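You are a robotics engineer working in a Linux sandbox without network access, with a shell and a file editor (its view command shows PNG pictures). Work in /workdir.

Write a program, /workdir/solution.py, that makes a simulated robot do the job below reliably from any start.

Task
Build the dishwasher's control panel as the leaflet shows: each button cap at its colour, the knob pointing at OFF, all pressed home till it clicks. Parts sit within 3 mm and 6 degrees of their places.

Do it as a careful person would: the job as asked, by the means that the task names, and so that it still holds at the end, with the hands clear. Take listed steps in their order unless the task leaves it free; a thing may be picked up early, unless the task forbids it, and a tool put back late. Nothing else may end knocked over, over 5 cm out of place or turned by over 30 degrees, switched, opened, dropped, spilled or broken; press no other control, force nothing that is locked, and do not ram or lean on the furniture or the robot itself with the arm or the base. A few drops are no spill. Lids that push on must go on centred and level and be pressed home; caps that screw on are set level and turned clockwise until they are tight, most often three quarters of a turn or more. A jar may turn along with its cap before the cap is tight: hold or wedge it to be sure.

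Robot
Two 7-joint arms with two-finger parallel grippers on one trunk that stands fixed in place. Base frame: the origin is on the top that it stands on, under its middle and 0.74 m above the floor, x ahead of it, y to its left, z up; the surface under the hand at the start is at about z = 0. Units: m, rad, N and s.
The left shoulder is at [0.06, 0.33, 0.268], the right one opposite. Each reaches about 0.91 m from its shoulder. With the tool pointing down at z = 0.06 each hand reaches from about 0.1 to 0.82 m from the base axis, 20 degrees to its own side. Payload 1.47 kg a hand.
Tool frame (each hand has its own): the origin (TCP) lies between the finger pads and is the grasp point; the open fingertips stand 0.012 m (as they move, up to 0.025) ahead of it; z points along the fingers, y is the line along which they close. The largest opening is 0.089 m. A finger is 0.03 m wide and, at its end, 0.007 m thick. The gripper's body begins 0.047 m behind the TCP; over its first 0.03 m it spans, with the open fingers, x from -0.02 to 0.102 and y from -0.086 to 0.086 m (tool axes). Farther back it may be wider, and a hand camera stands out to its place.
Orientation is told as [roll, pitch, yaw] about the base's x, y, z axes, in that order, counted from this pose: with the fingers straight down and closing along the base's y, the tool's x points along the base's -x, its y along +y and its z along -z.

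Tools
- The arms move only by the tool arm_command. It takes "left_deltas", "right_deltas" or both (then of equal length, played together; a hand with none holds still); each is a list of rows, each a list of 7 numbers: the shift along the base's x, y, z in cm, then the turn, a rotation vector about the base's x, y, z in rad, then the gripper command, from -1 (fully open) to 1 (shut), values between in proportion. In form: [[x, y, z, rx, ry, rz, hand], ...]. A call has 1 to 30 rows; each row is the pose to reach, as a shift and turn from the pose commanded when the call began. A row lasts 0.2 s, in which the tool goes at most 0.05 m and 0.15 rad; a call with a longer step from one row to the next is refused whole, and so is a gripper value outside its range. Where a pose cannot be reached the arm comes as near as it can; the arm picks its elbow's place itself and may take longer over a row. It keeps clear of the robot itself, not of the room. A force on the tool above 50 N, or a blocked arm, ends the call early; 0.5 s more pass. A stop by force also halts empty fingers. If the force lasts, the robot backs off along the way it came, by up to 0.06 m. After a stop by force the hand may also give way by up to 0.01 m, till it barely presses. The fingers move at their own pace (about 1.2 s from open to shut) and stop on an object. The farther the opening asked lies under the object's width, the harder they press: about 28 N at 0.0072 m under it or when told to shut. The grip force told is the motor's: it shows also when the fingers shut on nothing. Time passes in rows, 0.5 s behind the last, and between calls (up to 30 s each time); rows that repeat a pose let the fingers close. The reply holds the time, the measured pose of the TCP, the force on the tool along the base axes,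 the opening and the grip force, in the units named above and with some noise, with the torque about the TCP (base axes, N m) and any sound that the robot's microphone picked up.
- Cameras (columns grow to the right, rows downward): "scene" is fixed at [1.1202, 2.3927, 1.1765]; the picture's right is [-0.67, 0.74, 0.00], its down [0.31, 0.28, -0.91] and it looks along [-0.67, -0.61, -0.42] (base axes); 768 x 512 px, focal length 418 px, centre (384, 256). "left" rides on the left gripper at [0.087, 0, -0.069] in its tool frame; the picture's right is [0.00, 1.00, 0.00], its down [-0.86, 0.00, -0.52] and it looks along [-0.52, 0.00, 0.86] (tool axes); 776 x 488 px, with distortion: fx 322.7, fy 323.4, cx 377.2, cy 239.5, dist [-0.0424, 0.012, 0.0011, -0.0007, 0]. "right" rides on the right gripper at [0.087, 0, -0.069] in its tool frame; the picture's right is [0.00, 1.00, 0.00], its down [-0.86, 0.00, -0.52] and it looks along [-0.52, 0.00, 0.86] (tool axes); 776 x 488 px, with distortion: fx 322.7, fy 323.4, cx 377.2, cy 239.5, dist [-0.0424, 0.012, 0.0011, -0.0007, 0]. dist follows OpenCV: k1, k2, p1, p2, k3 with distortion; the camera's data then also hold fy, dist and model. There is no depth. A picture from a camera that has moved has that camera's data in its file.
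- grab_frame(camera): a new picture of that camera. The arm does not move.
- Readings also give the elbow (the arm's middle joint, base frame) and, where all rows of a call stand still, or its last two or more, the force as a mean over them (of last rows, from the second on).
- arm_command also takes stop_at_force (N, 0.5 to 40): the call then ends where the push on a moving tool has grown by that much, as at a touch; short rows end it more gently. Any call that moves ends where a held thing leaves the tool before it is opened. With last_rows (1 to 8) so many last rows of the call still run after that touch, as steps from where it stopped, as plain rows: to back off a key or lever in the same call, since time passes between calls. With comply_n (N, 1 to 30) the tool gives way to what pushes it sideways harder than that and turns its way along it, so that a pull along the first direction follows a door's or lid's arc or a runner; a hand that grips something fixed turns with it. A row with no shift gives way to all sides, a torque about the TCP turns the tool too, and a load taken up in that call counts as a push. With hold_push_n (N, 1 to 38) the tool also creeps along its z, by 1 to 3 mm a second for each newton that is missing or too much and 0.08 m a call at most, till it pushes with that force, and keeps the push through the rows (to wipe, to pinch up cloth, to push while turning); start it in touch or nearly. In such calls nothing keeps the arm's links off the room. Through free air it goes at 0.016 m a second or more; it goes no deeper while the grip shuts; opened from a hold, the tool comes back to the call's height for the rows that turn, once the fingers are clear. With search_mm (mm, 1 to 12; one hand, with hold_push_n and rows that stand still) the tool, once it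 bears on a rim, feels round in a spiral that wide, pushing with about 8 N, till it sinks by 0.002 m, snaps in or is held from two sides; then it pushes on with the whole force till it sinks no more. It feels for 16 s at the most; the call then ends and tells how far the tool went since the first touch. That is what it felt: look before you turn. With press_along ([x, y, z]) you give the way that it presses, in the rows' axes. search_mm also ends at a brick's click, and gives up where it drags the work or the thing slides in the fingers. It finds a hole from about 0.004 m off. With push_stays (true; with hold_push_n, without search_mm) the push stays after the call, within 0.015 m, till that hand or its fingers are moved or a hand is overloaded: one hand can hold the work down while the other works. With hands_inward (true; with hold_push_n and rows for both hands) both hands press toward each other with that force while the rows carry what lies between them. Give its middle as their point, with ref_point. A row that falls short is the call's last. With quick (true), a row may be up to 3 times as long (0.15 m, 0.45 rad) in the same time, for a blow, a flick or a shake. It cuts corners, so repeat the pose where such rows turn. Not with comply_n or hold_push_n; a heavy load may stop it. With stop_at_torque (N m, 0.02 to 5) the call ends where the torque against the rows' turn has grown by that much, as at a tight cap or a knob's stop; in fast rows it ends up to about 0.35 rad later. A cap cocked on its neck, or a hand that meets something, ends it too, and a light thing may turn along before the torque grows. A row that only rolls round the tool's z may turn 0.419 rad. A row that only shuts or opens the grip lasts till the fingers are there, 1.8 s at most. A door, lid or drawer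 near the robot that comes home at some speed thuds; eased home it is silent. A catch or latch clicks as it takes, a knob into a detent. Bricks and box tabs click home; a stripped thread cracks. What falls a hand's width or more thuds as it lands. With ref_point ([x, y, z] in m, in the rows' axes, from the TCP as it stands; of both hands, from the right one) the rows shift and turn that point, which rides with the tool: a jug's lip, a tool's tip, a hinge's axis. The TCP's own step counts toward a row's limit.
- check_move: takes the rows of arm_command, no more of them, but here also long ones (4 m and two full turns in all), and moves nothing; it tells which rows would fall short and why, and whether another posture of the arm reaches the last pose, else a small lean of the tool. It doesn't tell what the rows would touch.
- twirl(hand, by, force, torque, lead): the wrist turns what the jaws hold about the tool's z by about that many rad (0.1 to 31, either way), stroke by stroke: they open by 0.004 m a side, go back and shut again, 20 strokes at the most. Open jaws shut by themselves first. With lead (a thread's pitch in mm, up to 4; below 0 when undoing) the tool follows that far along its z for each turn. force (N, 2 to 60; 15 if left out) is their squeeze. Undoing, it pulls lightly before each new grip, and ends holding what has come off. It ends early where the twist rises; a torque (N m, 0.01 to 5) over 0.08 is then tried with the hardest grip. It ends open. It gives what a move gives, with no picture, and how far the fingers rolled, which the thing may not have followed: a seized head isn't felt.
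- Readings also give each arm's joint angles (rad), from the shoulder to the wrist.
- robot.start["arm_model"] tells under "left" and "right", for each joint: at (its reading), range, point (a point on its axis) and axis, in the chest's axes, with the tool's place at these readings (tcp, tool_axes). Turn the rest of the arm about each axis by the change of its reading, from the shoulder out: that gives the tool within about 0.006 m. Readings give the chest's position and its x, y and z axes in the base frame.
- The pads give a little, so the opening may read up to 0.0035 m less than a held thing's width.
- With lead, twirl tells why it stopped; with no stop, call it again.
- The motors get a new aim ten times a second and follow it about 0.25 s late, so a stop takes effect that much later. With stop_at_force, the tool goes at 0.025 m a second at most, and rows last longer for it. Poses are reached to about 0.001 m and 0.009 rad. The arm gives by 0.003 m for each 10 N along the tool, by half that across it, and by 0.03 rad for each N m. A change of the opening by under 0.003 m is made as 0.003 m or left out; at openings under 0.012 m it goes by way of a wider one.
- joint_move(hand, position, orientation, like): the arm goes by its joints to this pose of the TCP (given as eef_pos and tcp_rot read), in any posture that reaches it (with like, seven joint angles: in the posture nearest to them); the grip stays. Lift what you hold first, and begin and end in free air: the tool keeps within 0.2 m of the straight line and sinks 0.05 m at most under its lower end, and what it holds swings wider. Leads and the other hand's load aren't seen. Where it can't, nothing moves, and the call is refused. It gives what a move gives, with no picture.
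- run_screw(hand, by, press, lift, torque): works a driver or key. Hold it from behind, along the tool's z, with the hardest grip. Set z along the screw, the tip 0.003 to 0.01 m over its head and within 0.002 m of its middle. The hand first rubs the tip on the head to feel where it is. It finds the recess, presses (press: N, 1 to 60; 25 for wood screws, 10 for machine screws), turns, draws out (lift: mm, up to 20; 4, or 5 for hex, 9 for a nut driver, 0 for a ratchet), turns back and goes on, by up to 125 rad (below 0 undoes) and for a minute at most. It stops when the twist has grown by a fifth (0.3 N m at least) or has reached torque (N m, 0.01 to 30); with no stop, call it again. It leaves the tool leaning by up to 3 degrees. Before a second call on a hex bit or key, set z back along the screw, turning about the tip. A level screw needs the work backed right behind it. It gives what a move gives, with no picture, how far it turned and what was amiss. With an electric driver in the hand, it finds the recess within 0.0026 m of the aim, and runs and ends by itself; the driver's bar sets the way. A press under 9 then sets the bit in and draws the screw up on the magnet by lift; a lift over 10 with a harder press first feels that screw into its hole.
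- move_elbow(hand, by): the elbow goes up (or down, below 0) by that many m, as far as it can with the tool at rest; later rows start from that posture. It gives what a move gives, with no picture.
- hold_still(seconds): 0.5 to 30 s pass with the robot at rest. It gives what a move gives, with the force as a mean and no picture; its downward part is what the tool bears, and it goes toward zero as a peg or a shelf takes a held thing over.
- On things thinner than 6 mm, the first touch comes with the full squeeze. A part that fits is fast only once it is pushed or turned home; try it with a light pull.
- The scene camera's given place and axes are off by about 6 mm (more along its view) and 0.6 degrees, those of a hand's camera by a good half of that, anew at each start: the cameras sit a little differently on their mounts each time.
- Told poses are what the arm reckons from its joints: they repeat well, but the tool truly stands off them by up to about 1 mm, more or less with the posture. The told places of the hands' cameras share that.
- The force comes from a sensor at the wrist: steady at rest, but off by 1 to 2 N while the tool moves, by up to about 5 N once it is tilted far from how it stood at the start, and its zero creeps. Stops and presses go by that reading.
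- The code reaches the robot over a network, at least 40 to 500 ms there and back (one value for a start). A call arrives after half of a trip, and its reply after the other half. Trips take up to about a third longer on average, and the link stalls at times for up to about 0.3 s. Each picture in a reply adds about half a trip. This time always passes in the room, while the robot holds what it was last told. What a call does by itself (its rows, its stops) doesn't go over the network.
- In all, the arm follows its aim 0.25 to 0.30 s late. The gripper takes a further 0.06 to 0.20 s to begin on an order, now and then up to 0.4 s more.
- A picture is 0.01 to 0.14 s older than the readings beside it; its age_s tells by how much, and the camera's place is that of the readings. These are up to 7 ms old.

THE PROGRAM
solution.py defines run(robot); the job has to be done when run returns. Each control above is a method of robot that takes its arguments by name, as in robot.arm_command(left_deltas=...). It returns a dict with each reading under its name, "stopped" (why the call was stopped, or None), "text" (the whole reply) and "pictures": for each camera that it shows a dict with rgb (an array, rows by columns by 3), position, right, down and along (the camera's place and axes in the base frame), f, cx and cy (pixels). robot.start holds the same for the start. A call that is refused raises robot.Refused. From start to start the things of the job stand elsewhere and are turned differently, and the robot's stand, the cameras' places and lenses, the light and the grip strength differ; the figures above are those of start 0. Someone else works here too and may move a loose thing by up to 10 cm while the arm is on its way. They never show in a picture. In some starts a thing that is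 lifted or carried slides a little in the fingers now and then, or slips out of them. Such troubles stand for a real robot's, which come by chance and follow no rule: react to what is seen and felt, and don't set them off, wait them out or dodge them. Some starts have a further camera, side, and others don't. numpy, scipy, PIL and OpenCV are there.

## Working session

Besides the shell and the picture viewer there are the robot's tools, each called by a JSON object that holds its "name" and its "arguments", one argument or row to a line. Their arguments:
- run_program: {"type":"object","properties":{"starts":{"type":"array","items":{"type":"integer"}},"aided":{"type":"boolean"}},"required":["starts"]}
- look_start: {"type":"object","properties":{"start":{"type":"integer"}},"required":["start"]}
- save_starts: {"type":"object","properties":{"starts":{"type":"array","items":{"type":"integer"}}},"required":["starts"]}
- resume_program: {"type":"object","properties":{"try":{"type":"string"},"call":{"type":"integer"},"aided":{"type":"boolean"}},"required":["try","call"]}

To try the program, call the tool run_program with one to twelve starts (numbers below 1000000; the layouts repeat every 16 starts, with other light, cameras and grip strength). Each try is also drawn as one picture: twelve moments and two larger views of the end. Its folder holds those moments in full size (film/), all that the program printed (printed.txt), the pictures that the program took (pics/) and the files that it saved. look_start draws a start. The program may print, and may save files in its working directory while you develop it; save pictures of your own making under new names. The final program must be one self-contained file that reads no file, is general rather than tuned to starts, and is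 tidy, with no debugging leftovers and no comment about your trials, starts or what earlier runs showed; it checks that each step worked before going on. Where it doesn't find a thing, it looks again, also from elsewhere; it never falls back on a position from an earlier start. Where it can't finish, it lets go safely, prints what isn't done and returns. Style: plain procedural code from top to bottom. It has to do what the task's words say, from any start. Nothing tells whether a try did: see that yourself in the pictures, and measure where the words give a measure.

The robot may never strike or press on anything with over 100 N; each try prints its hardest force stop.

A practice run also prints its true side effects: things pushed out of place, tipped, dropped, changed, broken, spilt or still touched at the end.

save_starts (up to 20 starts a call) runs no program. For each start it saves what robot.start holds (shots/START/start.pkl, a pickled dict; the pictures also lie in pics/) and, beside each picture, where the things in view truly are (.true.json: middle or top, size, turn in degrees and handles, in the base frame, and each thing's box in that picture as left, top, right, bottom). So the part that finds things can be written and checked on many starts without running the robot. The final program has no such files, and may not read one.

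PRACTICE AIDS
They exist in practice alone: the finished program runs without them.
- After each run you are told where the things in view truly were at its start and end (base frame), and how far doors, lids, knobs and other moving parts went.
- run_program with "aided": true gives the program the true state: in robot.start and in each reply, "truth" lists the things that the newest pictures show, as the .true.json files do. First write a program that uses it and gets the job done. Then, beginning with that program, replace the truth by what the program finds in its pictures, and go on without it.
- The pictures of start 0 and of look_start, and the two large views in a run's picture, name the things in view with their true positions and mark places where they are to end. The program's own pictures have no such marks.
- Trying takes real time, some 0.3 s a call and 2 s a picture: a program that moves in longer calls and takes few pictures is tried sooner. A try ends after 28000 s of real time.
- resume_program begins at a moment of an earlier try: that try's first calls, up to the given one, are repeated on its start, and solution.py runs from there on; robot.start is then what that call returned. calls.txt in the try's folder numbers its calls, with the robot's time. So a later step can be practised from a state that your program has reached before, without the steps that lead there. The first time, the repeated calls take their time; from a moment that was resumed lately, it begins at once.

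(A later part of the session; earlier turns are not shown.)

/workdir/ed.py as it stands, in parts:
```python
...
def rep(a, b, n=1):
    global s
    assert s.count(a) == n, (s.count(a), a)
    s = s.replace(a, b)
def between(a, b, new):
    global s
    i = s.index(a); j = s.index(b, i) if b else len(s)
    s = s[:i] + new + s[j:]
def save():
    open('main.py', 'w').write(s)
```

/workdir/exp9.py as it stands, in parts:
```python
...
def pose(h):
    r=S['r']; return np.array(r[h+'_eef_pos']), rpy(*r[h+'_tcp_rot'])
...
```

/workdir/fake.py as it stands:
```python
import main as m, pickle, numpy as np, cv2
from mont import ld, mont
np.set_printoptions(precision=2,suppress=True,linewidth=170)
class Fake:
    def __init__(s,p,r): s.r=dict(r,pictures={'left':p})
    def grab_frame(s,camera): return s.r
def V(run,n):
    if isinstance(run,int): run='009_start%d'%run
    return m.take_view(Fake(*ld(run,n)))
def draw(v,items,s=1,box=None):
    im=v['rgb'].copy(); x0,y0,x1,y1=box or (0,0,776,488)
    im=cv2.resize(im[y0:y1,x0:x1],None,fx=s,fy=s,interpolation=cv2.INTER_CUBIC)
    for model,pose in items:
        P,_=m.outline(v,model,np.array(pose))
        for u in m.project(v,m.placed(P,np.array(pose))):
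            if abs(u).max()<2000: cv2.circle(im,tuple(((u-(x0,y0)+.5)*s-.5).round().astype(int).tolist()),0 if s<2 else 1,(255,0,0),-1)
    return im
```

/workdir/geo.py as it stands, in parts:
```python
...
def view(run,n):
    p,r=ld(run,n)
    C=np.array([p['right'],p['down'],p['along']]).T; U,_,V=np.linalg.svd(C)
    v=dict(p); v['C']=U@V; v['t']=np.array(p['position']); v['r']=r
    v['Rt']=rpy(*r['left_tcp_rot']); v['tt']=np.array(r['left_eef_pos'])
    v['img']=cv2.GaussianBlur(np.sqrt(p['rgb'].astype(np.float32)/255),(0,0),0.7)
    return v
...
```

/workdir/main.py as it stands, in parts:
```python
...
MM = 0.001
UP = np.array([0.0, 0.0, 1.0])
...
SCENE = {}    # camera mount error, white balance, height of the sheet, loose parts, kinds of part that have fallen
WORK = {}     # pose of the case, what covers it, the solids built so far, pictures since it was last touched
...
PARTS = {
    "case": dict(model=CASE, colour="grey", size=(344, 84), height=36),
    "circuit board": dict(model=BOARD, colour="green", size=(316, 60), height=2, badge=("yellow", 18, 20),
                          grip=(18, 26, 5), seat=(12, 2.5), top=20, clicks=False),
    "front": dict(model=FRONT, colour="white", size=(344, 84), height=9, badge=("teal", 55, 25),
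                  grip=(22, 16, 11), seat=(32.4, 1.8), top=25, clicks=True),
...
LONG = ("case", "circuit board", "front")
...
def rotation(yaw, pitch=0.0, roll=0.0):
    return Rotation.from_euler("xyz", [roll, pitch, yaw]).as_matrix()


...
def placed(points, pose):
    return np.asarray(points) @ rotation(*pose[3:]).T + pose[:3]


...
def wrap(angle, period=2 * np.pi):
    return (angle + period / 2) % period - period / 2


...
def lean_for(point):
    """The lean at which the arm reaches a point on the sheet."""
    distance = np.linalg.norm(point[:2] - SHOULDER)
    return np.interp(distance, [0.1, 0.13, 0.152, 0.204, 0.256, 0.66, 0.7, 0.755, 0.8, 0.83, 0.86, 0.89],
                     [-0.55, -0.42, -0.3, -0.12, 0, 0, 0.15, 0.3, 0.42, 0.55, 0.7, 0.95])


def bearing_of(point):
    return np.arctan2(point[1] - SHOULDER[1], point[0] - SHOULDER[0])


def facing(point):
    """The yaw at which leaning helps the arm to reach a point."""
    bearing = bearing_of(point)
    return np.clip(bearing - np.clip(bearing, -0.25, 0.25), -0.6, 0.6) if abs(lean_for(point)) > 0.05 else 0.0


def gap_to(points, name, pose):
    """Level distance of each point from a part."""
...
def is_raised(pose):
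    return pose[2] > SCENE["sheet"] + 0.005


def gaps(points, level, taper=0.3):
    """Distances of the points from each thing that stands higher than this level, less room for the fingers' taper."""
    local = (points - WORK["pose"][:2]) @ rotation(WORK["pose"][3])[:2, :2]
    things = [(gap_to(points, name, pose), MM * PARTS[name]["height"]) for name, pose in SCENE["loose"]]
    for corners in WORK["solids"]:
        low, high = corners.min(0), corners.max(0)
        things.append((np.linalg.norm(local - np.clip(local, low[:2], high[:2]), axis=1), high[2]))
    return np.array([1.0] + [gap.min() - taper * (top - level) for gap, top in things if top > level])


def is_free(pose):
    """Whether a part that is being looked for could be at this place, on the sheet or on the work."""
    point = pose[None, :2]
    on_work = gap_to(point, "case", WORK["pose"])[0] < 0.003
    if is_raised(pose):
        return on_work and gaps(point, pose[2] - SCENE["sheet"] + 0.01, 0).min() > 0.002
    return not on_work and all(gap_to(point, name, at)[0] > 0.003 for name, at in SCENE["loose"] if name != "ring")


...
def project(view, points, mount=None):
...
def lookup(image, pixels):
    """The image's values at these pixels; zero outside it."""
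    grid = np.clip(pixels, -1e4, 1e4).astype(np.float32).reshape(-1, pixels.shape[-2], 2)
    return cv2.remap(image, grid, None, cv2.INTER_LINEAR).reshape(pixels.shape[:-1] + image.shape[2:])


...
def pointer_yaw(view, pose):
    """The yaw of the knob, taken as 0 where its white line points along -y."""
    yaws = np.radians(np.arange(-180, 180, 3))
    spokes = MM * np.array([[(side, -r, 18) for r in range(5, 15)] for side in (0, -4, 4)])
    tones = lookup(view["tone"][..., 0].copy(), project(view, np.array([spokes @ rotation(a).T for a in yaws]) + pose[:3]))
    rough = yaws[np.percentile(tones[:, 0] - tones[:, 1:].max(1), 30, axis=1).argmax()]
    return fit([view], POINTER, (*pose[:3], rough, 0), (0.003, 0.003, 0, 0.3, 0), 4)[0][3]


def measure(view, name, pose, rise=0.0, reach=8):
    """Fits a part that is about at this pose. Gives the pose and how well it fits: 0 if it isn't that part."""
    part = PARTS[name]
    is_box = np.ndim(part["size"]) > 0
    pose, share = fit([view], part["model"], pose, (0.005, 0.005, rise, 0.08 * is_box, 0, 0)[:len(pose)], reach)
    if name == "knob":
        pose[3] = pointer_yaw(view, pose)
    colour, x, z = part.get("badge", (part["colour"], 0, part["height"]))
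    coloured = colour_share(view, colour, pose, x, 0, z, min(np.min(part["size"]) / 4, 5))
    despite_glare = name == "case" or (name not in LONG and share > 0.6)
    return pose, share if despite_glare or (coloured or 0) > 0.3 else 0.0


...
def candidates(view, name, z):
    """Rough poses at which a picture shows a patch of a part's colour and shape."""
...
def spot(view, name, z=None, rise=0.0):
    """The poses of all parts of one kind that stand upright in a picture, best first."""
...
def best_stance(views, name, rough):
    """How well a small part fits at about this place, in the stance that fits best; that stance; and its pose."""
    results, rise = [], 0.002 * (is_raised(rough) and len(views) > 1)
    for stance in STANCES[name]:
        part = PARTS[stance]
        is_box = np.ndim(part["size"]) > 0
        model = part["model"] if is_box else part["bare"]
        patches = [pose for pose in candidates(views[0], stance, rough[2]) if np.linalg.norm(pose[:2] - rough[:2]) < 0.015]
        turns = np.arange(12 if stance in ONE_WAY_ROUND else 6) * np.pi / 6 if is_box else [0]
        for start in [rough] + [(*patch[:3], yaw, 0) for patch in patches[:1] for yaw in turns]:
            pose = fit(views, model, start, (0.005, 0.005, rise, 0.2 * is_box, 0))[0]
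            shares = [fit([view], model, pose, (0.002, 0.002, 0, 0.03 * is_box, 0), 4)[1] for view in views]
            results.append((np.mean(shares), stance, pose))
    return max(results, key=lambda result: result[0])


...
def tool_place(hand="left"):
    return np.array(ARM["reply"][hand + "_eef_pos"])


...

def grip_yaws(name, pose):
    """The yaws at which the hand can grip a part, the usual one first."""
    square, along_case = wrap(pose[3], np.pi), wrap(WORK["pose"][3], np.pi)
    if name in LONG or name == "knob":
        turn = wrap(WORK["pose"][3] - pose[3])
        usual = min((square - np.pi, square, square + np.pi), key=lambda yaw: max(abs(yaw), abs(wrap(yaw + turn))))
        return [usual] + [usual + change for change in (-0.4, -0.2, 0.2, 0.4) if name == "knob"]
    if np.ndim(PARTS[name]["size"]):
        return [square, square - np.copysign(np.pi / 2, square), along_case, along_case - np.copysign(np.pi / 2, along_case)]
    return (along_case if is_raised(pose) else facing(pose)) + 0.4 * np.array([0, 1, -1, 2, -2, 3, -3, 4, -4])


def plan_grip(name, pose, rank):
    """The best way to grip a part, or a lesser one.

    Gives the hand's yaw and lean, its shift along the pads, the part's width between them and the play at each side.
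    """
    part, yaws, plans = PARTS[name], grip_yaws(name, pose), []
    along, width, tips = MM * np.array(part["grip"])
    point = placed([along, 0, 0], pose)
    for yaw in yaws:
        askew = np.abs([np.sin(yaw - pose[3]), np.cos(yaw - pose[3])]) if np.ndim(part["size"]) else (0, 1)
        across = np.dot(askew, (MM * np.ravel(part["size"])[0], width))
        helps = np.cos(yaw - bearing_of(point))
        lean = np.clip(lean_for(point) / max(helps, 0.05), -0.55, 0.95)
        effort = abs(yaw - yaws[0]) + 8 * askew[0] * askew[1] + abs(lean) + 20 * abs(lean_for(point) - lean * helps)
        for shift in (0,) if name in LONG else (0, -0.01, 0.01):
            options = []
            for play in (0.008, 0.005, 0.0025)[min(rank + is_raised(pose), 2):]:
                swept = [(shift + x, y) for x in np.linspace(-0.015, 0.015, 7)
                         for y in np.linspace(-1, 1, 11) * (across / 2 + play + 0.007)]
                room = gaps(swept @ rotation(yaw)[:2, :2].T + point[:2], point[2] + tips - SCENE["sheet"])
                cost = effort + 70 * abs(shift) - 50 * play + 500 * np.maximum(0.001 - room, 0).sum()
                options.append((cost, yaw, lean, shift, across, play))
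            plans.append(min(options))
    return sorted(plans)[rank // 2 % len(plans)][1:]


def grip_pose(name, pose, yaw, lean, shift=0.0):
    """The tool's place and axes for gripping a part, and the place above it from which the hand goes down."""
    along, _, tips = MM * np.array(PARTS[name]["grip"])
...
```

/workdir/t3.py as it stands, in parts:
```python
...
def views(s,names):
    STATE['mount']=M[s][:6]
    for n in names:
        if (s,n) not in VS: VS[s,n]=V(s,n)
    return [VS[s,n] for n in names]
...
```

```bash
cd /workdir && sed -n 800,1250p main.py
```

```text
        helps = np.cos(yaw - bearing_of(point))
        lean = np.clip(lean_for(point) / max(helps, 0.05), -0.55, 0.95)
        effort = abs(yaw - yaws[0]) + 8 * askew[0] * askew[1] + abs(lean) + 20 * abs(lean_for(point) - lean * helps)
        for shift in (0,) if name in LONG else (0, -0.01, 0.01):
            options = []
            for play in (0.008, 0.005, 0.0025)[min(rank + is_raised(pose), 2):]:
                swept = [(shift + x, y) for x in np.linspace(-0.015, 0.015, 7)
                         for y in np.linspace(-1, 1, 11) * (across / 2 + play + 0.007)]
                room = gaps(swept @ rotation(yaw)[:2, :2].T + point[:2], point[2] + tips - SCENE["sheet"])
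                cost = effort + 70 * abs(shift) - 50 * play + 500 * np.maximum(0.001 - room, 0).sum()
                options.append((cost, yaw, lean, shift, across, play))
            plans.append(min(options))
    return sorted(plans)[rank // 2 % len(plans)][1:]


def grip_pose(name, pose, yaw, lean, shift=0.0):
    """The tool's place and axes for gripping a part, and the place above it from which the hand goes down."""
    along, _, tips = MM * np.array(PARTS[name]["grip"])
    tilt = rotation(*pose[3:]) @ rotation(pose[3]).T
    turn = tilt @ tool_turn(yaw, lean)
    offset = (shift + 0.015 * np.sign(lean) * max(abs(lean) - 0.3, 0), 0, 0.015 * abs(np.sin(lean)))
    place = placed([along, 0, tips], pose) + tilt @ rotation(yaw) @ offset - FINGERTIP * turn[:, 2]
    return place, turn, place + 0.035 * tilt[:, 2]


def holding():
    return abs(ARM["reply"]["left_opening"] - ARM["width"]) < 0.0025


def empty_handed():
    return ARM["opening"] > 0 or ARM["reply"]["left_opening"] < 0.004


def hold_of(pose, place, turn):
    """A part's origin and axes in the tool's frame."""
    return turn.T @ (pose[:3] - place), turn.T @ rotation(*pose[3:])


def held_pose(hold, place, turn):
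    yaw, pitch, _ = Rotation.from_matrix(turn @ hold[1]).as_euler("ZYX")
    return np.array([*(place + turn @ hold[0]), yaw, pitch])


def tool_for(hold, pose):
    """The tool's place and axes that bring the held part to a pose."""
    turn = rotation(*pose[3:]) @ hold[1].T
    return pose[:3] - turn @ hold[0], turn


def close_in(robot, name, pose, rank, just_found):
    """Hovers over a part and measures it from there. Gives its pose and the plan of the grip, or None if it is gone."""
    for _ in range(3):
        yaw, lean, shift, width, play = plan_grip(name, pose, rank)
        _, turn, hover = grip_pose(name, pose, yaw, lean, shift)
        rise_to_carry_height(robot)
        ARM.update(opening=width + 2 * play, width=width)
        travel(robot, hover, turn)
        move(robot, hover, step=0.025)
        seen, share = measure(take_view(robot), name, pose)
        agrees = share > 0.3 and np.linalg.norm(seen[:2] - pose[:2]) < 0.005 and abs(wrap(seen[3] - pose[3])) < 0.15
        if agrees or just_found:
            seen, is_box = seen if agrees else pose.copy(), np.ndim(PARTS[name]["size"]) > 0
            yaw += is_box * wrap(seen[3] - pose[3])
            if name not in ONE_WAY_ROUND:
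                seen[3] = yaw + is_box * wrap(seen[3] - yaw, np.pi)
            return seen, (yaw, lean, shift)
        if share <= 0.3:
            break
        pose = seen
    return None


def grip(robot, name, pose, plan):
    """Grips a part from the hover and lifts it. Gives how it is held, or None if the fingers didn't get it."""
    place, turn, hover = grip_pose(name, pose, *plan)
    settle(robot, hover, turn)
    move(robot, place, step=0.005, stop_at_force=5)
    if tool_place()[2] - place[2] > MM * max(min(PARTS[name]["top"] - PARTS[name]["grip"][2] - 7, 9), 3):
        return None
    wide = ARM["opening"]
    set_opening(robot, 0)
    if not holding():
        set_opening(robot, wide)
        return None
    origin, axes = hold_of(pose, tool_place(), turn)
    move(robot, ARM["place"] + 0.02 * UP, step=0.005)
    if holding():
        rise_to_carry_height(robot)
    return origin * (1, 0, 1), axes


def claim(name):
    """Takes the nearest loose part of this kind off the list, and gives its pose."""
    index = [i for i, (kind, _) in enumerate(SCENE["loose"]) if kind == name]
    if not index:
        return None
    return SCENE["loose"].pop(min(index, key=lambda i: np.linalg.norm(SCENE["loose"][i][1][:2] - SHOULDER)))[1]


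def find(robot, name, near):
    """Looks for a part. Gives its stance and pose, or None."""
    rise_to_carry_height(robot)
    if name in SMALL:
        return find_small(robot, name, near)
    pose = find_askew(robot, name, near) if name in SCENE["fallen"] else None
    pose = find_long(robot, name, near) if pose is None else pose
    return None if pose is None else (name, pose)


def pick_up(robot, name, stance, pose):
    """Picks up a part so that it can be put in; one of unknown stance is first looked for near this pose.

    A part that isn't upright, or can only be gripped awkwardly, goes by way of the bench.
    Gives how it is held, or None.
    """
    misses = 0
    for _ in range(16):
        is_lost = stance is None
        if is_lost:
            found = find(robot, name, pose)
            if found is None:
                return None
            stance, pose = found
        aim = close_in(robot, stance, pose, misses, is_lost and (name in SMALL or name in SCENE["fallen"]))
        hold = aim and grip(robot, stance, *aim)
        if not hold:
            stance, misses = None, misses + bool(aim)
            continue
        (pose, (yaw, lean, shift)), misses = aim, 0
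        awkward = (shift or abs(lean) > MAX_LEAN or (name != "knob" and abs(np.sin(pose[3] - yaw)) > 0.03)
                   or (is_raised(pose) and name in SCENE["fallen"]))
        if holding() and (name in LONG or (stance == name and not awkward)):
            return hold
        pose, kept = put_aside(robot, name, stance, hold)
        if not kept:
            stance = None
        elif stance != name and abs(wrap(pose[3])) < 0.2:
            tip_over(robot, stance, pose)
            stance = None
    return None


# ---------------------------------------------------------------- putting down

def let_go(robot):
    set_opening(robot, min(ARM["width"] + 0.008, FULL_OPENING))
    move(robot, ARM["place"] + 0.04 * UP, step=0.01)


def bench_spot():
    """A free spot where the circuit board lay, far enough out for the hand to lean."""
    def merit(spot):
        return min(gaps(spot[None, :2], 0).min(), 0.09) - 0.3 * abs(np.linalg.norm(spot[:2] - SHOULDER) - 0.54)

    spots = MM * np.array([(x, y, 0) for x in range(-140, 141, 10) for y in (-15, 0, 15)])
    return max(placed(spots, SCENE["homes"]["circuit board"]), key=merit)


def put_aside(robot, name, stance, hold):
    """Stands what is in the fingers on the sheet: a long part where it lay, a small one on the bench, squared up.

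    Gives where the part is, and False if it slipped, so that it can only be near there.
    """
    pose = held_pose(hold, ARM["place"], ARM["turn"])
    kept = holding()
    if not empty_handed():
        yaw = yaw_of(ARM["turn"])
        squared = np.clip(wrap(yaw - pose[3]), -1.65, 1.65) if stance != "knob" else 0.0
        pose = SCENE["homes"][name] if name in LONG else np.array([*bench_spot(), pose[3] + squared - yaw, 0])
        place, turn = tool_for(hold, pose)
        if travel(robot, place, turn) and move(robot, place + 0.015 * UP, step=0.015, stop_at_force=5):
            touch_down(robot, 0.025, 3)
        pose, kept = held_pose(hold, tool_place(), ARM["turn"]), kept and holding()
        let_go(robot)
    if not kept:
        SCENE["fallen"].add(name)
    return np.array([*pose[:2], SCENE["sheet"], pose[3], 0]), kept


def tip_over(robot, stance, pose):
    """Turns a part on the bench about the line along which the fingers close, till it drops onto its near face."""
    length, width = MM * np.broadcast_to(PARTS[stance]["size"], 2)
    height = MM * PARTS[stance]["height"]
    angle = min(np.arctan2(length, height) + 0.32, 1.54)
    turns = [tool_turn(pose[3], lean) for lean in (TIPPING_LEAN - angle, TIPPING_LEAN)]
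    middles = height / 2, (length * np.sin(angle) + height * np.cos(angle)) / 2
    # Where between the pads the part has to sit for the fingertips to clear the sheet both before and after.
    x, z = np.linalg.solve([-turn[2, [0, 2]] for turn in turns],
                           [tip_drop(turn) + 0.002 - middle for turn, middle in zip(turns, middles)])
    start, end = [pose[:3] + middle * UP - turn @ (x, 0, z) for turn, middle in zip(turns, middles)]
    ARM.update(opening=width + 0.012, width=width)
    travel(robot, start, turns[0])
    settle(robot, start + 0.035 * UP, step=0.025)
    move(robot, start, step=0.005, stop_at_force=5)
    set_opening(robot, 0)
    if holding() and move(robot, start + 0.025 * UP, step=0.008) and move(robot, end + 0.02 * UP, turns[1]):
        touch_down(robot, 0.025, 2)
    let_go(robot)


# ---------------------------------------------------------------- putting in

def check_hold(view, name, hold):
    """Measures anew how the board, the front or the knob sits in the fingers, in which it may have slid or turned."""
    pose = held_pose(hold, view["tcp"], view["tool"])
    if name == "knob":
        pose[3] = pointer_yaw(view, pose)
    elif name in LONG:
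        fits = [fit([view], PARTS[name]["model"], pose - (0, 0, MM * slide, 0, 0), (0.002, 0, 0.002, 0, 0.03), 12)
                for slide in (0, 4, 8, 12)]
        seen, share = max(fits, key=lambda result: result[1] + 0.05 * (result is fits[0]))
        if share > 0.3 and (np.linalg.norm(seen[:3] - pose[:3]) > 0.0015 or abs(seen[4] - pose[4]) > 0.01):
            pose = seen
    return hold_of(pose, view["tcp"], view["tool"]) if name in ONE_WAY_ROUND else hold


def lower_into_place(robot, name, x, hold):
    """Carries the held part to its place and lowers it till it rests there. Gives whether it does, and how it is held."""
    leeway = MM * PARTS[name]["seat"][1]
    place, turn = tool_for(hold, place_on_work(name, x))
    if name in LONG:
        across = rotation(WORK["pose"][3])[:, 1]
        place = place + 0.12 * np.sign(across @ (ARM["place"] - place) + 1e-6) * across
    if not travel(robot, place, turn) or not holding():
        return False, hold
    view = take_view(robot)
    hold = check_hold(view, name, hold)
    if not track_work(view):
        return False, hold
    for attempt, nudge in enumerate(NUDGES):
        place, turn = tool_for(hold, place_on_work(name, x, nudge))
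        if name in LONG and attempt == 0:
            travel(robot, place, turn)
        if not holding() or not move(robot, place + HOVER * UP, turn, step=0.015) or not holding():
            break
        view = take_view(robot)
        hold = check_hold(view, name, hold)
        if name not in LONG:
            track_work(view)
        place, turn = tool_for(hold, place_on_work(name, x, nudge))
        if not settle(robot, place + HOVER * UP, turn) or not holding():
            break
        WORK["views"] = []
        touch_down(robot, HOVER + 0.005, 3)
        if holding() and tool_place()[2] - place[2] > leeway / 2:
            touch_down(robot, tool_place()[2] - place[2] + 0.006, 7)
        if not holding() or tool_place()[2] - place[2] < leeway:
            return holding(), hold
        move(robot, np.array([*ARM["place"][:2], place[2] + HOVER]), step=0.008)
    return False, hold


def press_home(robot, name, x):
    """Feels a part's top with the shut fingers and presses till it clicks; False if it doesn't sit right."""
    part, pose = PARTS[name], place_on_work(name, x)
    top = placed(MM * np.array([part["grip"][0], 0, part["top"]]), pose)
    place, turn = top + FINGERTIP * UP, tool_turn(wrap(pose[3], np.pi), 0)
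    rise_to_carry_height(robot)
    ARM["opening"] = 0
    travel(robot, place, turn)
    settle(robot, place + 0.012 * UP, turn, step=0.015)
    WORK["views"] = []
    done = touch_down(robot, 0.018, 3) and abs(tool_place()[2] - place[2]) < 0.0035
    if done and part["clicks"]:
        for force in (22, 40, 40):
            if not ARM["clicked"]:
                push_down(robot, force)
        done = ARM["clicked"]
    move(robot, ARM["place"] + 0.02 * UP, step=0.01)
    return done


def look_in_place(robot, name, x):
    """The pose of a part that stands at or near its place, or None."""
    pose = place_on_work(name, x)
    place, turn, _ = grip_pose(name, pose, wrap(pose[3], np.pi), 0)
    rise_to_carry_height(robot)
    set_opening(robot, 0.06)
    travel(robot, place, turn)
    view = take_view(robot)
    if name not in LONG:
        track_work(view)
    pose, share = measure(view, name, place_on_work(name, x), reach=12)
    return pose if share > 0.25 else None


def points_at_off(pose):
    return pose is not None and abs(wrap(pose[3] - WORK["pose"][3])) < np.radians(3.5)


def fit_part(robot, name, x):
    """One step of the leaflet; False if it can't be done."""
    if name == "front" and not locate_work(robot):
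        return False
    pose = claim(name)
    stance = None if pose is None else name
    for _ in range(6):
        hold = pick_up(robot, name, stance, pose)
        if not hold:
            return False
        # Not every stance can be told by eye: a fallen part that won't go home is turned over.
        doubtful = name in SCENE["fallen"] and name in SMALL and PARTS[name]["clicks"]
        stance = name + " upside down" if doubtful else name
        ARM["clicked"] = False
        rests, hold = lower_into_place(robot, name, x, hold)
        if rests:
            let_go(robot)
            pose = look_in_place(robot, name, x) if name == "knob" else None
            if name == "knob" and not points_at_off(pose):
                stance = name
            elif press_home(robot, name, x):
                return True
            else:
                pose = look_in_place(robot, name, x)
            kept = pose is not None
        else:
            pose, kept = put_aside(robot, name, name, hold)
            if kept and not locate_work(robot):
                return False
        stance = stance if kept else None
    return False


def build(robot, steps):
    """Works through the steps, taking each one off the list once it is done."""
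    while steps and fit_part(robot, *steps[0]):
        name, x = steps.pop(0)
        WORK["solids"] += [corners + MM * np.array([x, 0, PARTS[name]["seat"][0]]) for corners in PARTS[name]["model"]]
        if name in LONG:
            WORK["cover"] = name


def withdraw(robot):
    """Sets down anything still in the fingers and lifts the open hand clear."""
    if not empty_handed():
        touch_down(robot, ARM["place"][2] - tip_drop(ARM["turn"]) - SCENE["sheet"], 3)
        let_go(robot)
    rise_to_carry_height(robot)
    ARM["opening"] = FULL_OPENING
    move(robot, ARM["place"] + 0.1 * UP)


def run(robot):
    SCENE.update(mount=np.zeros(6), sheet=0.005, fallen=set())
    note(robot.start)
    steps = None
    try:
        get_ready(robot)
        steps = survey(robot)
        build(robot, steps)
    except robot.Refused as refusal:
        print("A move was refused:", refusal)
    if steps is None:
        print("Not done: nothing has been assembled.")
        return
    withdraw(robot)
    print("Not done: %s." % ", ".join(name for name, _ in steps) if steps else "The control panel is built.")
```

```bash
cd /workdir && cp main.py main_v5.py && cat ed.py build.sh buildx.sh hook.py exp11.py && cat t23.py t26.py && ls runs | tail -40
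```

```text
s = open('main.py').read()
def rep(a, b, n=1):
    global s
    assert s.count(a) == n, (s.count(a), a)
    s = s.replace(a, b)
def between(a, b, new):
    global s
    i = s.index(a); j = s.index(b, i) if b else len(s)
    s = s[:i] + new + s[j:]
def save():
    open('main.py', 'w').write(s)
#!/bin/bash
# dev build: main.py + hook
cd /workdir
cat main.py > solution.py
echo 'TRACED = "take_view measure spot track_work check_hold calibrate find_long find_askew find_small examine best_stance stands_on_its_top survey locate_work close_in grip pick_up put_aside lower_into_place press_home look_in_place fit_part tip_over".split()' >> solution.py
cat hook.py >> solution.py
python3 -c "import ast;ast.parse(open('solution.py').read())"
#!/bin/bash
cd /workdir
cat main.py $1 > solution.py
echo 'TRACED = "take_view measure spot track_work check_hold calibrate find_long find_askew find_small examine best_stance stands_on_its_top survey locate_work close_in grip pick_up put_aside lower_into_place press_home look_in_place fit_part tip_over".split()' >> solution.py
cat hook.py >> solution.py
python3 -c "import ast;ast.parse(open('solution.py').read())"


# ================= development hook =================
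import pickle as _pk, time as _tm, traceback as _tb
np.set_printoptions(precision=1, suppress=True, linewidth=200)
_LOG = open("log.txt", "w", buffering=1)
_D = dict(depth=0, n=0, call=0)


def _f(a):
    if isinstance(a, np.ndarray) and a.shape in ((5,), (6,)):
        return "P(%.1f %.1f %.1f y%.1f p%.1f" % (*a[:3] * 1e3, *np.degrees(a[3:5])) + (" r%.1f)" % np.degrees(a[5]) if len(a) > 5 else ")")
    if isinstance(a, np.ndarray) and a.shape == (3,):
        return "(%.1f %.1f %.1f)" % tuple(a * 1e3)
    if isinstance(a, np.ndarray) and a.shape == (3, 3):
        return "R" + str(np.round(Rotation.from_matrix(a).as_euler("ZYX", degrees=True), 1))
    if isinstance(a, (tuple, list)):
        return "[" + ", ".join(_f(b) for b in a) + "]"
    if isinstance(a, dict):
        return "v%s" % a.get("n", "")
    if isinstance(a, float):
        return "%.3f" % a
    return "" if isinstance(a, _Proxy) else str(a)


def _log(*a):
    print("  " * _D["depth"] + " ".join(str(b) for b in a), file=_LOG)


class _Proxy:
    def __init__(s, robot):
        s.robot, s.start, s.Refused = robot, robot.start, robot.Refused

    def __getattr__(s, name):
        def call(**k):
            r = getattr(s.robot, name)(**k)
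            _D["call"] += 1
            if name == "grab_frame":
                _D["n"] += 1
                rd = {q: v for q, v in (r if "left_eef_pos" in r else ARM["reply"]).items() if q != "pictures"}
                rd["state"] = (dict(SCENE), {q: v for q, v in WORK.items() if q != "views"})
                rd["truth"] = r.get("truth")
                _pk.dump((r["pictures"][k["camera"]], rd), open("v%d.pkl" % _D["n"], "wb"))
                _log("#%d PIC v%d" % (_D["call"], _D["n"]), "left_eef_pos" in r)
            else:
                rows = k.get("left_deltas", [])
                _log("#%d t%.0f" % (_D["call"], r["clock"]), name[:3], len(rows), k.get("stop_at_force", ""), _f(np.array(r["left_eef_pos"])),
                     "F", r["left_ft_force"], "o%.1f" % (r["left_opening"] * 1e3), r.get("heard", "") or "", (r["stopped"] or "")[:60])
            return r
        return call


def _trace(fn):
    def wrapped(*a, **k):
        quiet = fn.__name__ in ("measure", "spot", "track_work", "check_hold", "take_view", "calibrate")
        if fn.__name__ == "measure" and _D.get("spot"):
            return fn(*a, **k)
        if not quiet:
            _log(">", fn.__name__, _f(a))
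        _D["depth"] += 1
        _D["spot"] = _D.get("spot", 0) + (fn.__name__ == "spot")
        try:
            r = fn(*a, **k)
        finally:
            _D["depth"] -= 1
            _D["spot"] -= fn.__name__ == "spot"
        if fn.__name__ == "take_view":
            r["n"] = _D["n"]
        else:
            _log("<", fn.__name__, _f(a) if quiet else "", "=", _f(r), _f(WORK["pose"]) if fn.__name__ == "track_work" else "")
        return r
    return wrapped


for _n in TRACED:
    if _n in globals():
        globals()[_n] = _trace(globals()[_n])
_run = run


def run(robot):
    try:
        _run(_Proxy(robot))
    except Exception:
        _log(_tb.format_exc())
        print(_tb.format_exc()[-400:])


DROP = ("circuit board", "relay", "front", "knob")
FRACTION = (0.35, 1.15)
_lower, _fit, _INJ = lower_into_place, fit_part, {}


def lower_into_place(robot, name, x, hold):
    if name not in DROP or (name, x) in _INJ:
        return _lower(robot, name, x, hold)
    rng = _INJ.setdefault("rng", np.random.default_rng(int(abs(robot.start["pictures"]["scene"]["position"][0]) * 1e6)))
    f = _INJ[name, x] = rng.uniform(*FRACTION)
    place, turn = tool_for(hold, place_on_work(name, x))
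    top, start = at_carry_height(place, turn), ARM["place"].copy()
    _log("INJECT", name, round(f, 2))
    if f < 1:
        move(robot, start + max(f - 0.25, 0) * (top - start), turn)
        ARM["opening"] = ARM["width"] + 0.01
        move(robot, start + f * (top - start), turn, step=0.03)
    else:
        move(robot, top, turn)
        move(robot, top + (f - 1) * 5 * (place + HOVER * UP - top) + rng.normal(0, 0.002, 3))
        set_opening(robot, ARM["width"] + 0.01)
    set_opening(robot, 0)
    return False, hold


def fit_part(robot, name, x):
    done = _fit(robot, name, x)
    if not done:
        print("FAILED", name, x)
        withdraw(robot)
    return done or name not in LONG
from crop import *
v=VS('016_start5','v8'); L=list(m.SCENE['loose'])+[('circuit board',m.SCENE['homes']['circuit board'])]
for i,(n,p) in enumerate(L):
    if n=='ring': continue
    m.SCENE['loose']=L[:i]+L[i+1:]
    print(n,np.array(m.plan_grip(n,p,0))*(1,1,1e3,1e3,1e3),np.array(m.plan_grip(n,p,2))*(1,1,1e3,1e3,1e3))
m.SCENE['loose']=[]
print(np.array(m.plan_grip('circuit board',np.array([.5307,.2582,.0087,0,0,0]),0))*(1,1,1e3,1e3,1e3))
v=VS('016_start4','v58')
for r in range(0,8,2): print(np.array(m.plan_grip('relay lying',np.array([.5965,.2088,.0235,2.525,0]),r))*(1,1,1e3,1e3,1e3))
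from crop import *
import main_v4 as o, re, glob
from slides import holds
for run,vn,name,p in (('016_start0','v92','knob',[.5864,.3215,.0092,-.74,0]),('016_start7','v78','knob',[.3436,.2085,.0088,0,0]),('016_start4','v19','relay',[.6266,.3457,.0095,1.984,0])):
    print(run,m.measure(VS(run,vn),name,np.array(p)))
for run,a,b,p in (('016_start1','v114','v115',[.5956,.3222,.0097,3.17,0]),('016_start9','v94','v95',[.5983,.3214,.0096,.07,0])):
    print(m.best_stance([VS(run,a),VS(run,b)],'knob',np.array(p)))
D=[]
for d in sorted(glob.glob('runs/01[125]*')):
    for vn,name,hold,t in holds(d):
        if name=='knob':
            v=VS(d[5:],vn); o.SCENE.update(m.SCENE); p=m.held_pose(hold,v['tcp'],v['tool']); D.append(np.degrees(m.wrap(m.pointer_yaw(v,p)-o.pointer_yaw(v,p))))
print(len(D),np.abs(D).max())
# shares at places from which the part has been moved away, without the colour test
for d in sorted(glob.glob('runs/01[0-6]*')):
    for l in open(d+'/log.txt'):
        g=re.search(r'< measure \[(v\d+), ([a-z ]+), P\(([-\d.]+) ([-\d.]+) ([-\d.]+) y([-\d.]+).*\), 0.000\]',l)
        if g and g[2] not in m.LONG and not (d[-10:] in('016_start0','016_start6') and g[2]=='knob'):
            v=VS(d[5:],g[1]); p=np.array([float(g[3])/1e3,float(g[4])/1e3,float(g[5])/1e3,np.radians(float(g[6])),0])
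            print(d[5:],g[1],g[2],'%.2f'%m.fit([v],m.PARTS[g[2]]['model'],p,(.005,.005,0,.08,0))[1],end='; ')
010_start19
011_start18
011_start20
011_start21
011_start22
011_start23
011_start24
011_start25
011_start26
011_start27
011_start29
011_start31
012_start35
012_start36
012_start37
012_start38
012_start39
012_start40
012_start41
012_start42
012_start43
012_start45
012_start47
012_start48
013_start35
013_start36
014_start35
014_start36
015_start25
015_start29
015_start47
015_start48
016_start0
016_start1
016_start4
016_start5
016_start6
016_start7
016_start8
016_start9
```

```bash
cd /workdir; cat summ.py fin.py crop.py
```

```text
import sys,re,glob
for d in sys.argv[1:]:
    L=open(d+'/log.txt').read().split('\n'); out=[]; part=''; nm=0; lo=1
    for i,l in enumerate(L):
        t=l.strip()
        if t.startswith('> fit_part'): part=t[14:-1].replace('.400','').replace('.500','').replace('.200',''); nt=0; op=None; pushes=0
        if 'left the tool' in t or ('stopped' in t and 'force on the tool changed' not in t): out.append(f'{part}: {t[:150]}')
        if re.match(r'< (close_in|grip|pick_up|find_long|find_small|examine|lower_into_place|press_home|fit_part|locate_work|look_in_place|survey|stand_up|recover|inspect)\s+= (None|False)',t): out.append(f'{part}: L{i+1} {t[2:]}')
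        if t.startswith('< track_work') and 'False' in t: out.append(f'{part}: L{i+1} track False')
        if t.startswith(("< find_","< put_aside","> tip_over")) and 'None' not in t: out.append(f'{part}: L{i+1} {t[2:]}')
        if t.startswith('< check_hold'):
            g=re.findall(r'\[\(([-\d. ]+)\), R\[([-\d. ]+)\]\]',t)
            if len(g)==2:
                a,b=[[float(x) for x in (p+' '+q).split()] for p,q in g]
                df=[round((y-x+180)%360-180,1) for x,y in zip(a,b)]
                if max(map(abs,df))>1.5: out.append(f'{part}: L{i+1} hold change {df}')
        if t.startswith('> lower_into'): nt=0
        if re.search(r'arm \d+ 7 ',t): out.append(f'{part}: L{i+1} 7N {t[:48]}')
        if t.startswith('INJECT'): out.append(t)
        if 'Traceback' in t: out.append('CRASH '+L[-2])
    last=[l for l in L if re.match(r'\s*#\d+ t',l)][-1].split()[:2]
    print(d.split('/')[-1],*last,open(d+'/printed.txt').read().strip()[-80:])
    for o in out: print('    ',o)
# last true offsets of each part from its place, relative to the case
import sys,glob,pickle,numpy as np,re
X={'circuit board':[0],'relay':[119.4,86.5],'light guide':[-14],'buzzer':[54.2],'button stem':[-44,-71,-98],'dial shaft':[-132],'panel front':[0],'red button cap':[-44],'yellow button cap':[-71],'green button cap':[-98],'programme knob':[-132]}
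Z={'circuit board':31,'relay':32,'light guide':37,'buzzer':31,'button stem':40,'dial shaft':41,'panel front':53,'programme knob':58}
def truths(d):
    fs=sorted(glob.glob(d+'/v*.pkl'),key=lambda f:int(re.findall(r'v(\d+)',f)[-1]))
    return [(f.split('/')[-1][:-4],pickle.load(open(f,'rb'))[1]['truth']) for f in fs]
if __name__=='__main__':
  for d in sys.argv[1:]:
    last={}; case=None
    for n,T in truths(d):
        for t in T:
            if t['name']=='panel case': case=t
        for t in T:
            if t['name'] in X:
                a=np.radians(case['yaw']-180); R=np.array([[np.cos(a),-np.sin(a)],[np.sin(a),np.cos(a)]])
                l=(np.array(t['centre'][:2])-case['centre'][:2])@R*1e3
                x=min(X[t['name']],key=lambda x:abs(x-l[0]))
                if abs(l[0]-x)<8 and abs(l[1])<8: last[t['name'],x]=(l[0]-x,l[1],t['centre'][2]*1e3-Z.get(t['name'],56),(t['yaw']-case['yaw']+90)%180-90,t['tilt'])
    print(d[-7:],' '.join('%s%d:(%.0f,%.0f,%.0f y%.0f t%.0f)'%(k[0].split()[-1][:5],k[1],*v) for k,v in last.items() if (max(map(abs,v[:2]))>1.2 or abs(v[2])>.5 or abs(v[3])>2.5 or v[4]>1.5) and k[0]!='programme knob' and k[0]!='green button cap'),len(last))
from fake import *
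from fin import truths
def VS(run,n):
    p,r=ld(run,n); m.SCENE.update(r['state'][0]); m.WORK.update(r['state'][1]); v=m.take_view(Fake(p,r)); v['truth']=r['truth']; return v
def crop(v,P,r=50,s=4,items=()):
    u=m.project(v,np.array(P)).astype(int); x=int(np.clip(u[0],r,776-r)); y=int(np.clip(u[1],r,488-r))
    return draw(v,items,s,(x-r,y-r,x+r,y+r))
```

```bash
cd /workdir
python3 - <<'E'
from ed import *
between('def gaps(points, level', 'def is_free', '''def room_at(points):
    """The level distance of each point from the nearest thing that stands higher than it."""
    local = (points - WORK["pose"][:3]) @ rotation(WORK["pose"][3])
    things = [(gap_to(points[:, :2], name, pose), MM * PARTS[name]["height"]) for name, pose in SCENE["loose"]]
    for corners in WORK["solids"]:
        low, high = corners.min(0), corners.max(0)
        things.append((np.linalg.norm((local - np.clip(local, low, high))[:, :2], axis=1), high[2]))
    return np.min([np.where(local[:, 2] < top, gap, 1.0) for gap, top in things], axis=0)


''')
rep('return on_work and gaps(point, pose[2] - SCENE["sheet"] + 0.01, 0).min() > 0.002','return on_work and room_at(pose[None, :3] + 0.01 * UP)[0] > 0.002')
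rep('return min(gaps(spot[None, :2], 0).min(), 0.09) - 0.3','return min(room_at(spot[None])[0], 0.09) - 0.3')
between('def grip_yaws','def grip_pose','''def grip_yaws(name, pose):
    """The yaws at which the hand can grip a part, the usual one first."""
    square, along_case = wrap(pose[3], np.pi), wrap(WORK["pose"][3], np.pi)
    if name in LONG or name == "knob":
        turn = wrap(WORK["pose"][3] - pose[3])
        usual = min((square - np.pi, square, square + np.pi), key=lambda yaw: max(abs(yaw), abs(wrap(yaw + turn))))
        return [usual] + [usual + change for change in (-0.4, -0.2, 0.2, 0.4) if name == "knob"]
    if np.ndim(PARTS[name]["size"]):
        bases = (square, along_case) if is_raised(pose) else (square,)
        return [yaw for base in bases for yaw in (base, base - np.copysign(np.pi / 2, base))]
    return (along_case if is_raised(pose) else facing(pose)) + 0.4 * np.array([0, 1, -1, 2, -2, 3, -3, 4, -4])


def crowding(tips, yaw, span):
    """A cost for how far the open fingers, which grow thicker upward, would run into things on their way down."""
    x, y, z = np.meshgrid(np.linspace(-0.015, 0.015, 9), np.linspace(-1, 1, 21), [0, 0.008, 0.016, 0.024])
    points = np.c_[x.ravel(), (y * (span / 2 + 0.007 + 0.3 * z)).ravel(), z.ravel()]
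    tight = np.clip(1 - room_at(placed(points, (*tips, yaw))) / 0.0015, 0, 1)
    return 3 * tight.max() + 60 * tight.mean()


def plan_grip(name, pose, rank):
    """The best way to grip a part, or a lesser one.

    Gives the hand's yaw and lean, its shift along the pads, the part's width between them and the play at each side.
    """
    part, yaws, plans = PARTS[name], grip_yaws(name, pose), []
    along, width, tips = MM * np.array(part["grip"])
    point = placed([along, 0, tips], pose)
    plays = (0.008, 0.005, 0.0025)[min(rank + is_raised(pose), 2):]
    for yaw in yaws:
        askew = np.abs([np.sin(yaw - pose[3]), np.cos(yaw - pose[3])]) if np.ndim(part["size"]) else (0, 1)
        across = np.dot(askew, (MM * np.ravel(part["size"])[0], width))
        helps = np.cos(yaw - bearing_of(point))
        lean = np.clip(lean_for(point) / max(helps, 0.05), -0.55, 0.95)
        effort = abs(yaw - yaws[0]) + 4 * askew[0] * askew[1] + abs(lean) + 20 * abs(lean_for(point) - lean * helps)
        for shift in (0,) if name in LONG else (0, -0.01, 0.01):
            middle = point + rotation(yaw) @ (shift, 0, 0)
            cost, play = min((crowding(middle, yaw, across + 2 * play) - 50 * play, play) for play in plays)
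            plans.append((effort + 70 * abs(shift) + cost, yaw, lean, shift, across, play))
    return sorted(plans)[rank // 2 % len(plans)][1:]


''')
rep('(name not in LONG and share > 0.6)','(name not in LONG and share > 0.4)')
rep('''    tones = lookup(view["tone"][..., 0].copy(), project(view, np.array([spokes @ rotation(a).T for a in yaws]) + pose[:3]))
''','''    pixels = project(view, np.array([spokes @ rotation(yaw).T for yaw in yaws]) + pose[:3])
    tones = lookup(view["tone"][..., 0].copy(), pixels)
''')
rep('''        patches = [pose for pose in candidates(views[0], stance, rough[2]) if np.linalg.norm(pose[:2] - rough[:2]) < 0.015]
''','''        patches = [at for at in candidates(views[0], stance, rough[2]) if np.linalg.norm(at[:2] - rough[:2]) < 0.015]
''')
rep('''    if tool_place()[2] - place[2] > MM * max(min(PARTS[name]["top"] - PARTS[name]["grip"][2] - 7, 9), 3):
''','''    spare_depth = np.clip(PARTS[name]["top"] - PARTS[name]["grip"][2] - 7, 3, 9)
    if tool_place()[2] - place[2] > MM * spare_depth:
''')
save()
E
time python3 t23.py; python3 t26.py; awk 'length>120' main.py | wc -l
```

```text
front [-0.  0.  0. 16.  8.] [-0.   0.   0.  16.   2.5]
relay [ 0.01  0.29  0.   20.    8.  ] [  0.01   0.29 -10.    20.     2.5 ]
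relay [-0.01  0.15  0.   20.    8.  ] [ -0.01   0.15 -10.    20.     2.5 ]
light guide [ 0.01  0.32  0.   32.    8.  ] [  0.01   0.32 -10.    32.     2.5 ]
buzzer [ 0.    0.17  0.   16.    8.  ] [-0.4   0.17  0.   16.    2.5 ]
stem [ 0.    0.18  0.   12.    8.  ] [-0.4   0.18  0.   12.    2.5 ]
stem [ 0.    0.31  0.   12.    8.  ] [-0.4  0.3  0.  12.   2.5]
stem [ 0.    0.43  0.   12.    8.  ] [-0.4   0.43  0.   12.    2.5 ]
dial shaft [ 0.  0.  0. 16.  8.] [-0.4  0.   0.  16.   2.5]
knob [-0.02 -0.04  0.   36.    8.  ] [-0.22 -0.04  0.   36.    2.5 ]
red cap [ 0.   -0.12  0.   19.6   8.  ] [-0.4  -0.13  0.   19.6   2.5 ]
yellow cap [ 0.  -0.3  0.  19.6  8. ] [-0.4  -0.31  0.   19.6   2.5 ]
green cap [ 0.   0.   0.  19.6  8. ] [-0.4  0.   0.  19.6  2.5]
circuit board [-0.  0.  0. 26.  8.] [-0.   0.   0.  26.   2.5]
[ 0.   0.   0.  26.   2.5]
[ 1.57  0.    0.   26.24  5.  ]
[  1.57   0.   -10.    26.24   2.5 ]
[-0.62  0.   10.   20.    2.5 ]
[-0.62  0.    0.   20.    2.5 ]
016_start0 (array([ 0.59,  0.32,  0.01, -0.75,  0.  ]), np.float64(0.45528455284552843))
016_start7 (array([ 0.34,  0.21,  0.01, -0.01,  0.  ]), np.float64(0.3821138211382114))
016_start4 (array([0.63, 0.34, 0.01, 1.98, 0.  ]), np.float64(0.8255813953488372))
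(np.float64(0.684931506849315), 'knob lying', array([0.6 , 0.32, 0.01, 3.16, 0.  ]))
(np.float64(0.7602739726027397), 'knob lying', array([0.6 , 0.32, 0.01, 0.02, 0.  ]))
52 2.3496054404698747
010_start19 v14 relay 0.00; 011_start20 v11 relay 0.00; 011_start21 v11 relay 0.00; 011_start25 v38 relay 0.00; 011_start25 v66 red cap 0.00; 011_start27 v49 green cap 0.00; 011_start31 v20 buzzer 0.03; 012_start36 v40 red cap 0.00; 012_start39 v11 relay 0.01; 012_start41 v14 relay 0.00; 012_start47 v13 relay 0.02; 015_start25 v21 relay 0.00; 016_start0 v34 buzzer 0.00; 016_start1 v47 relay 0.79; 016_start1 v51 relay 0.67; 016_start4 v19 relay 0.81; 016_start4 v23 relay 0.81; 016_start4 v27 relay 0.84; 016_start4 v31 relay 0.81; 016_start4 v35 relay 0.78; 1
real	0m2.165s
user	0m2.227s
sys	0m0.077s
```

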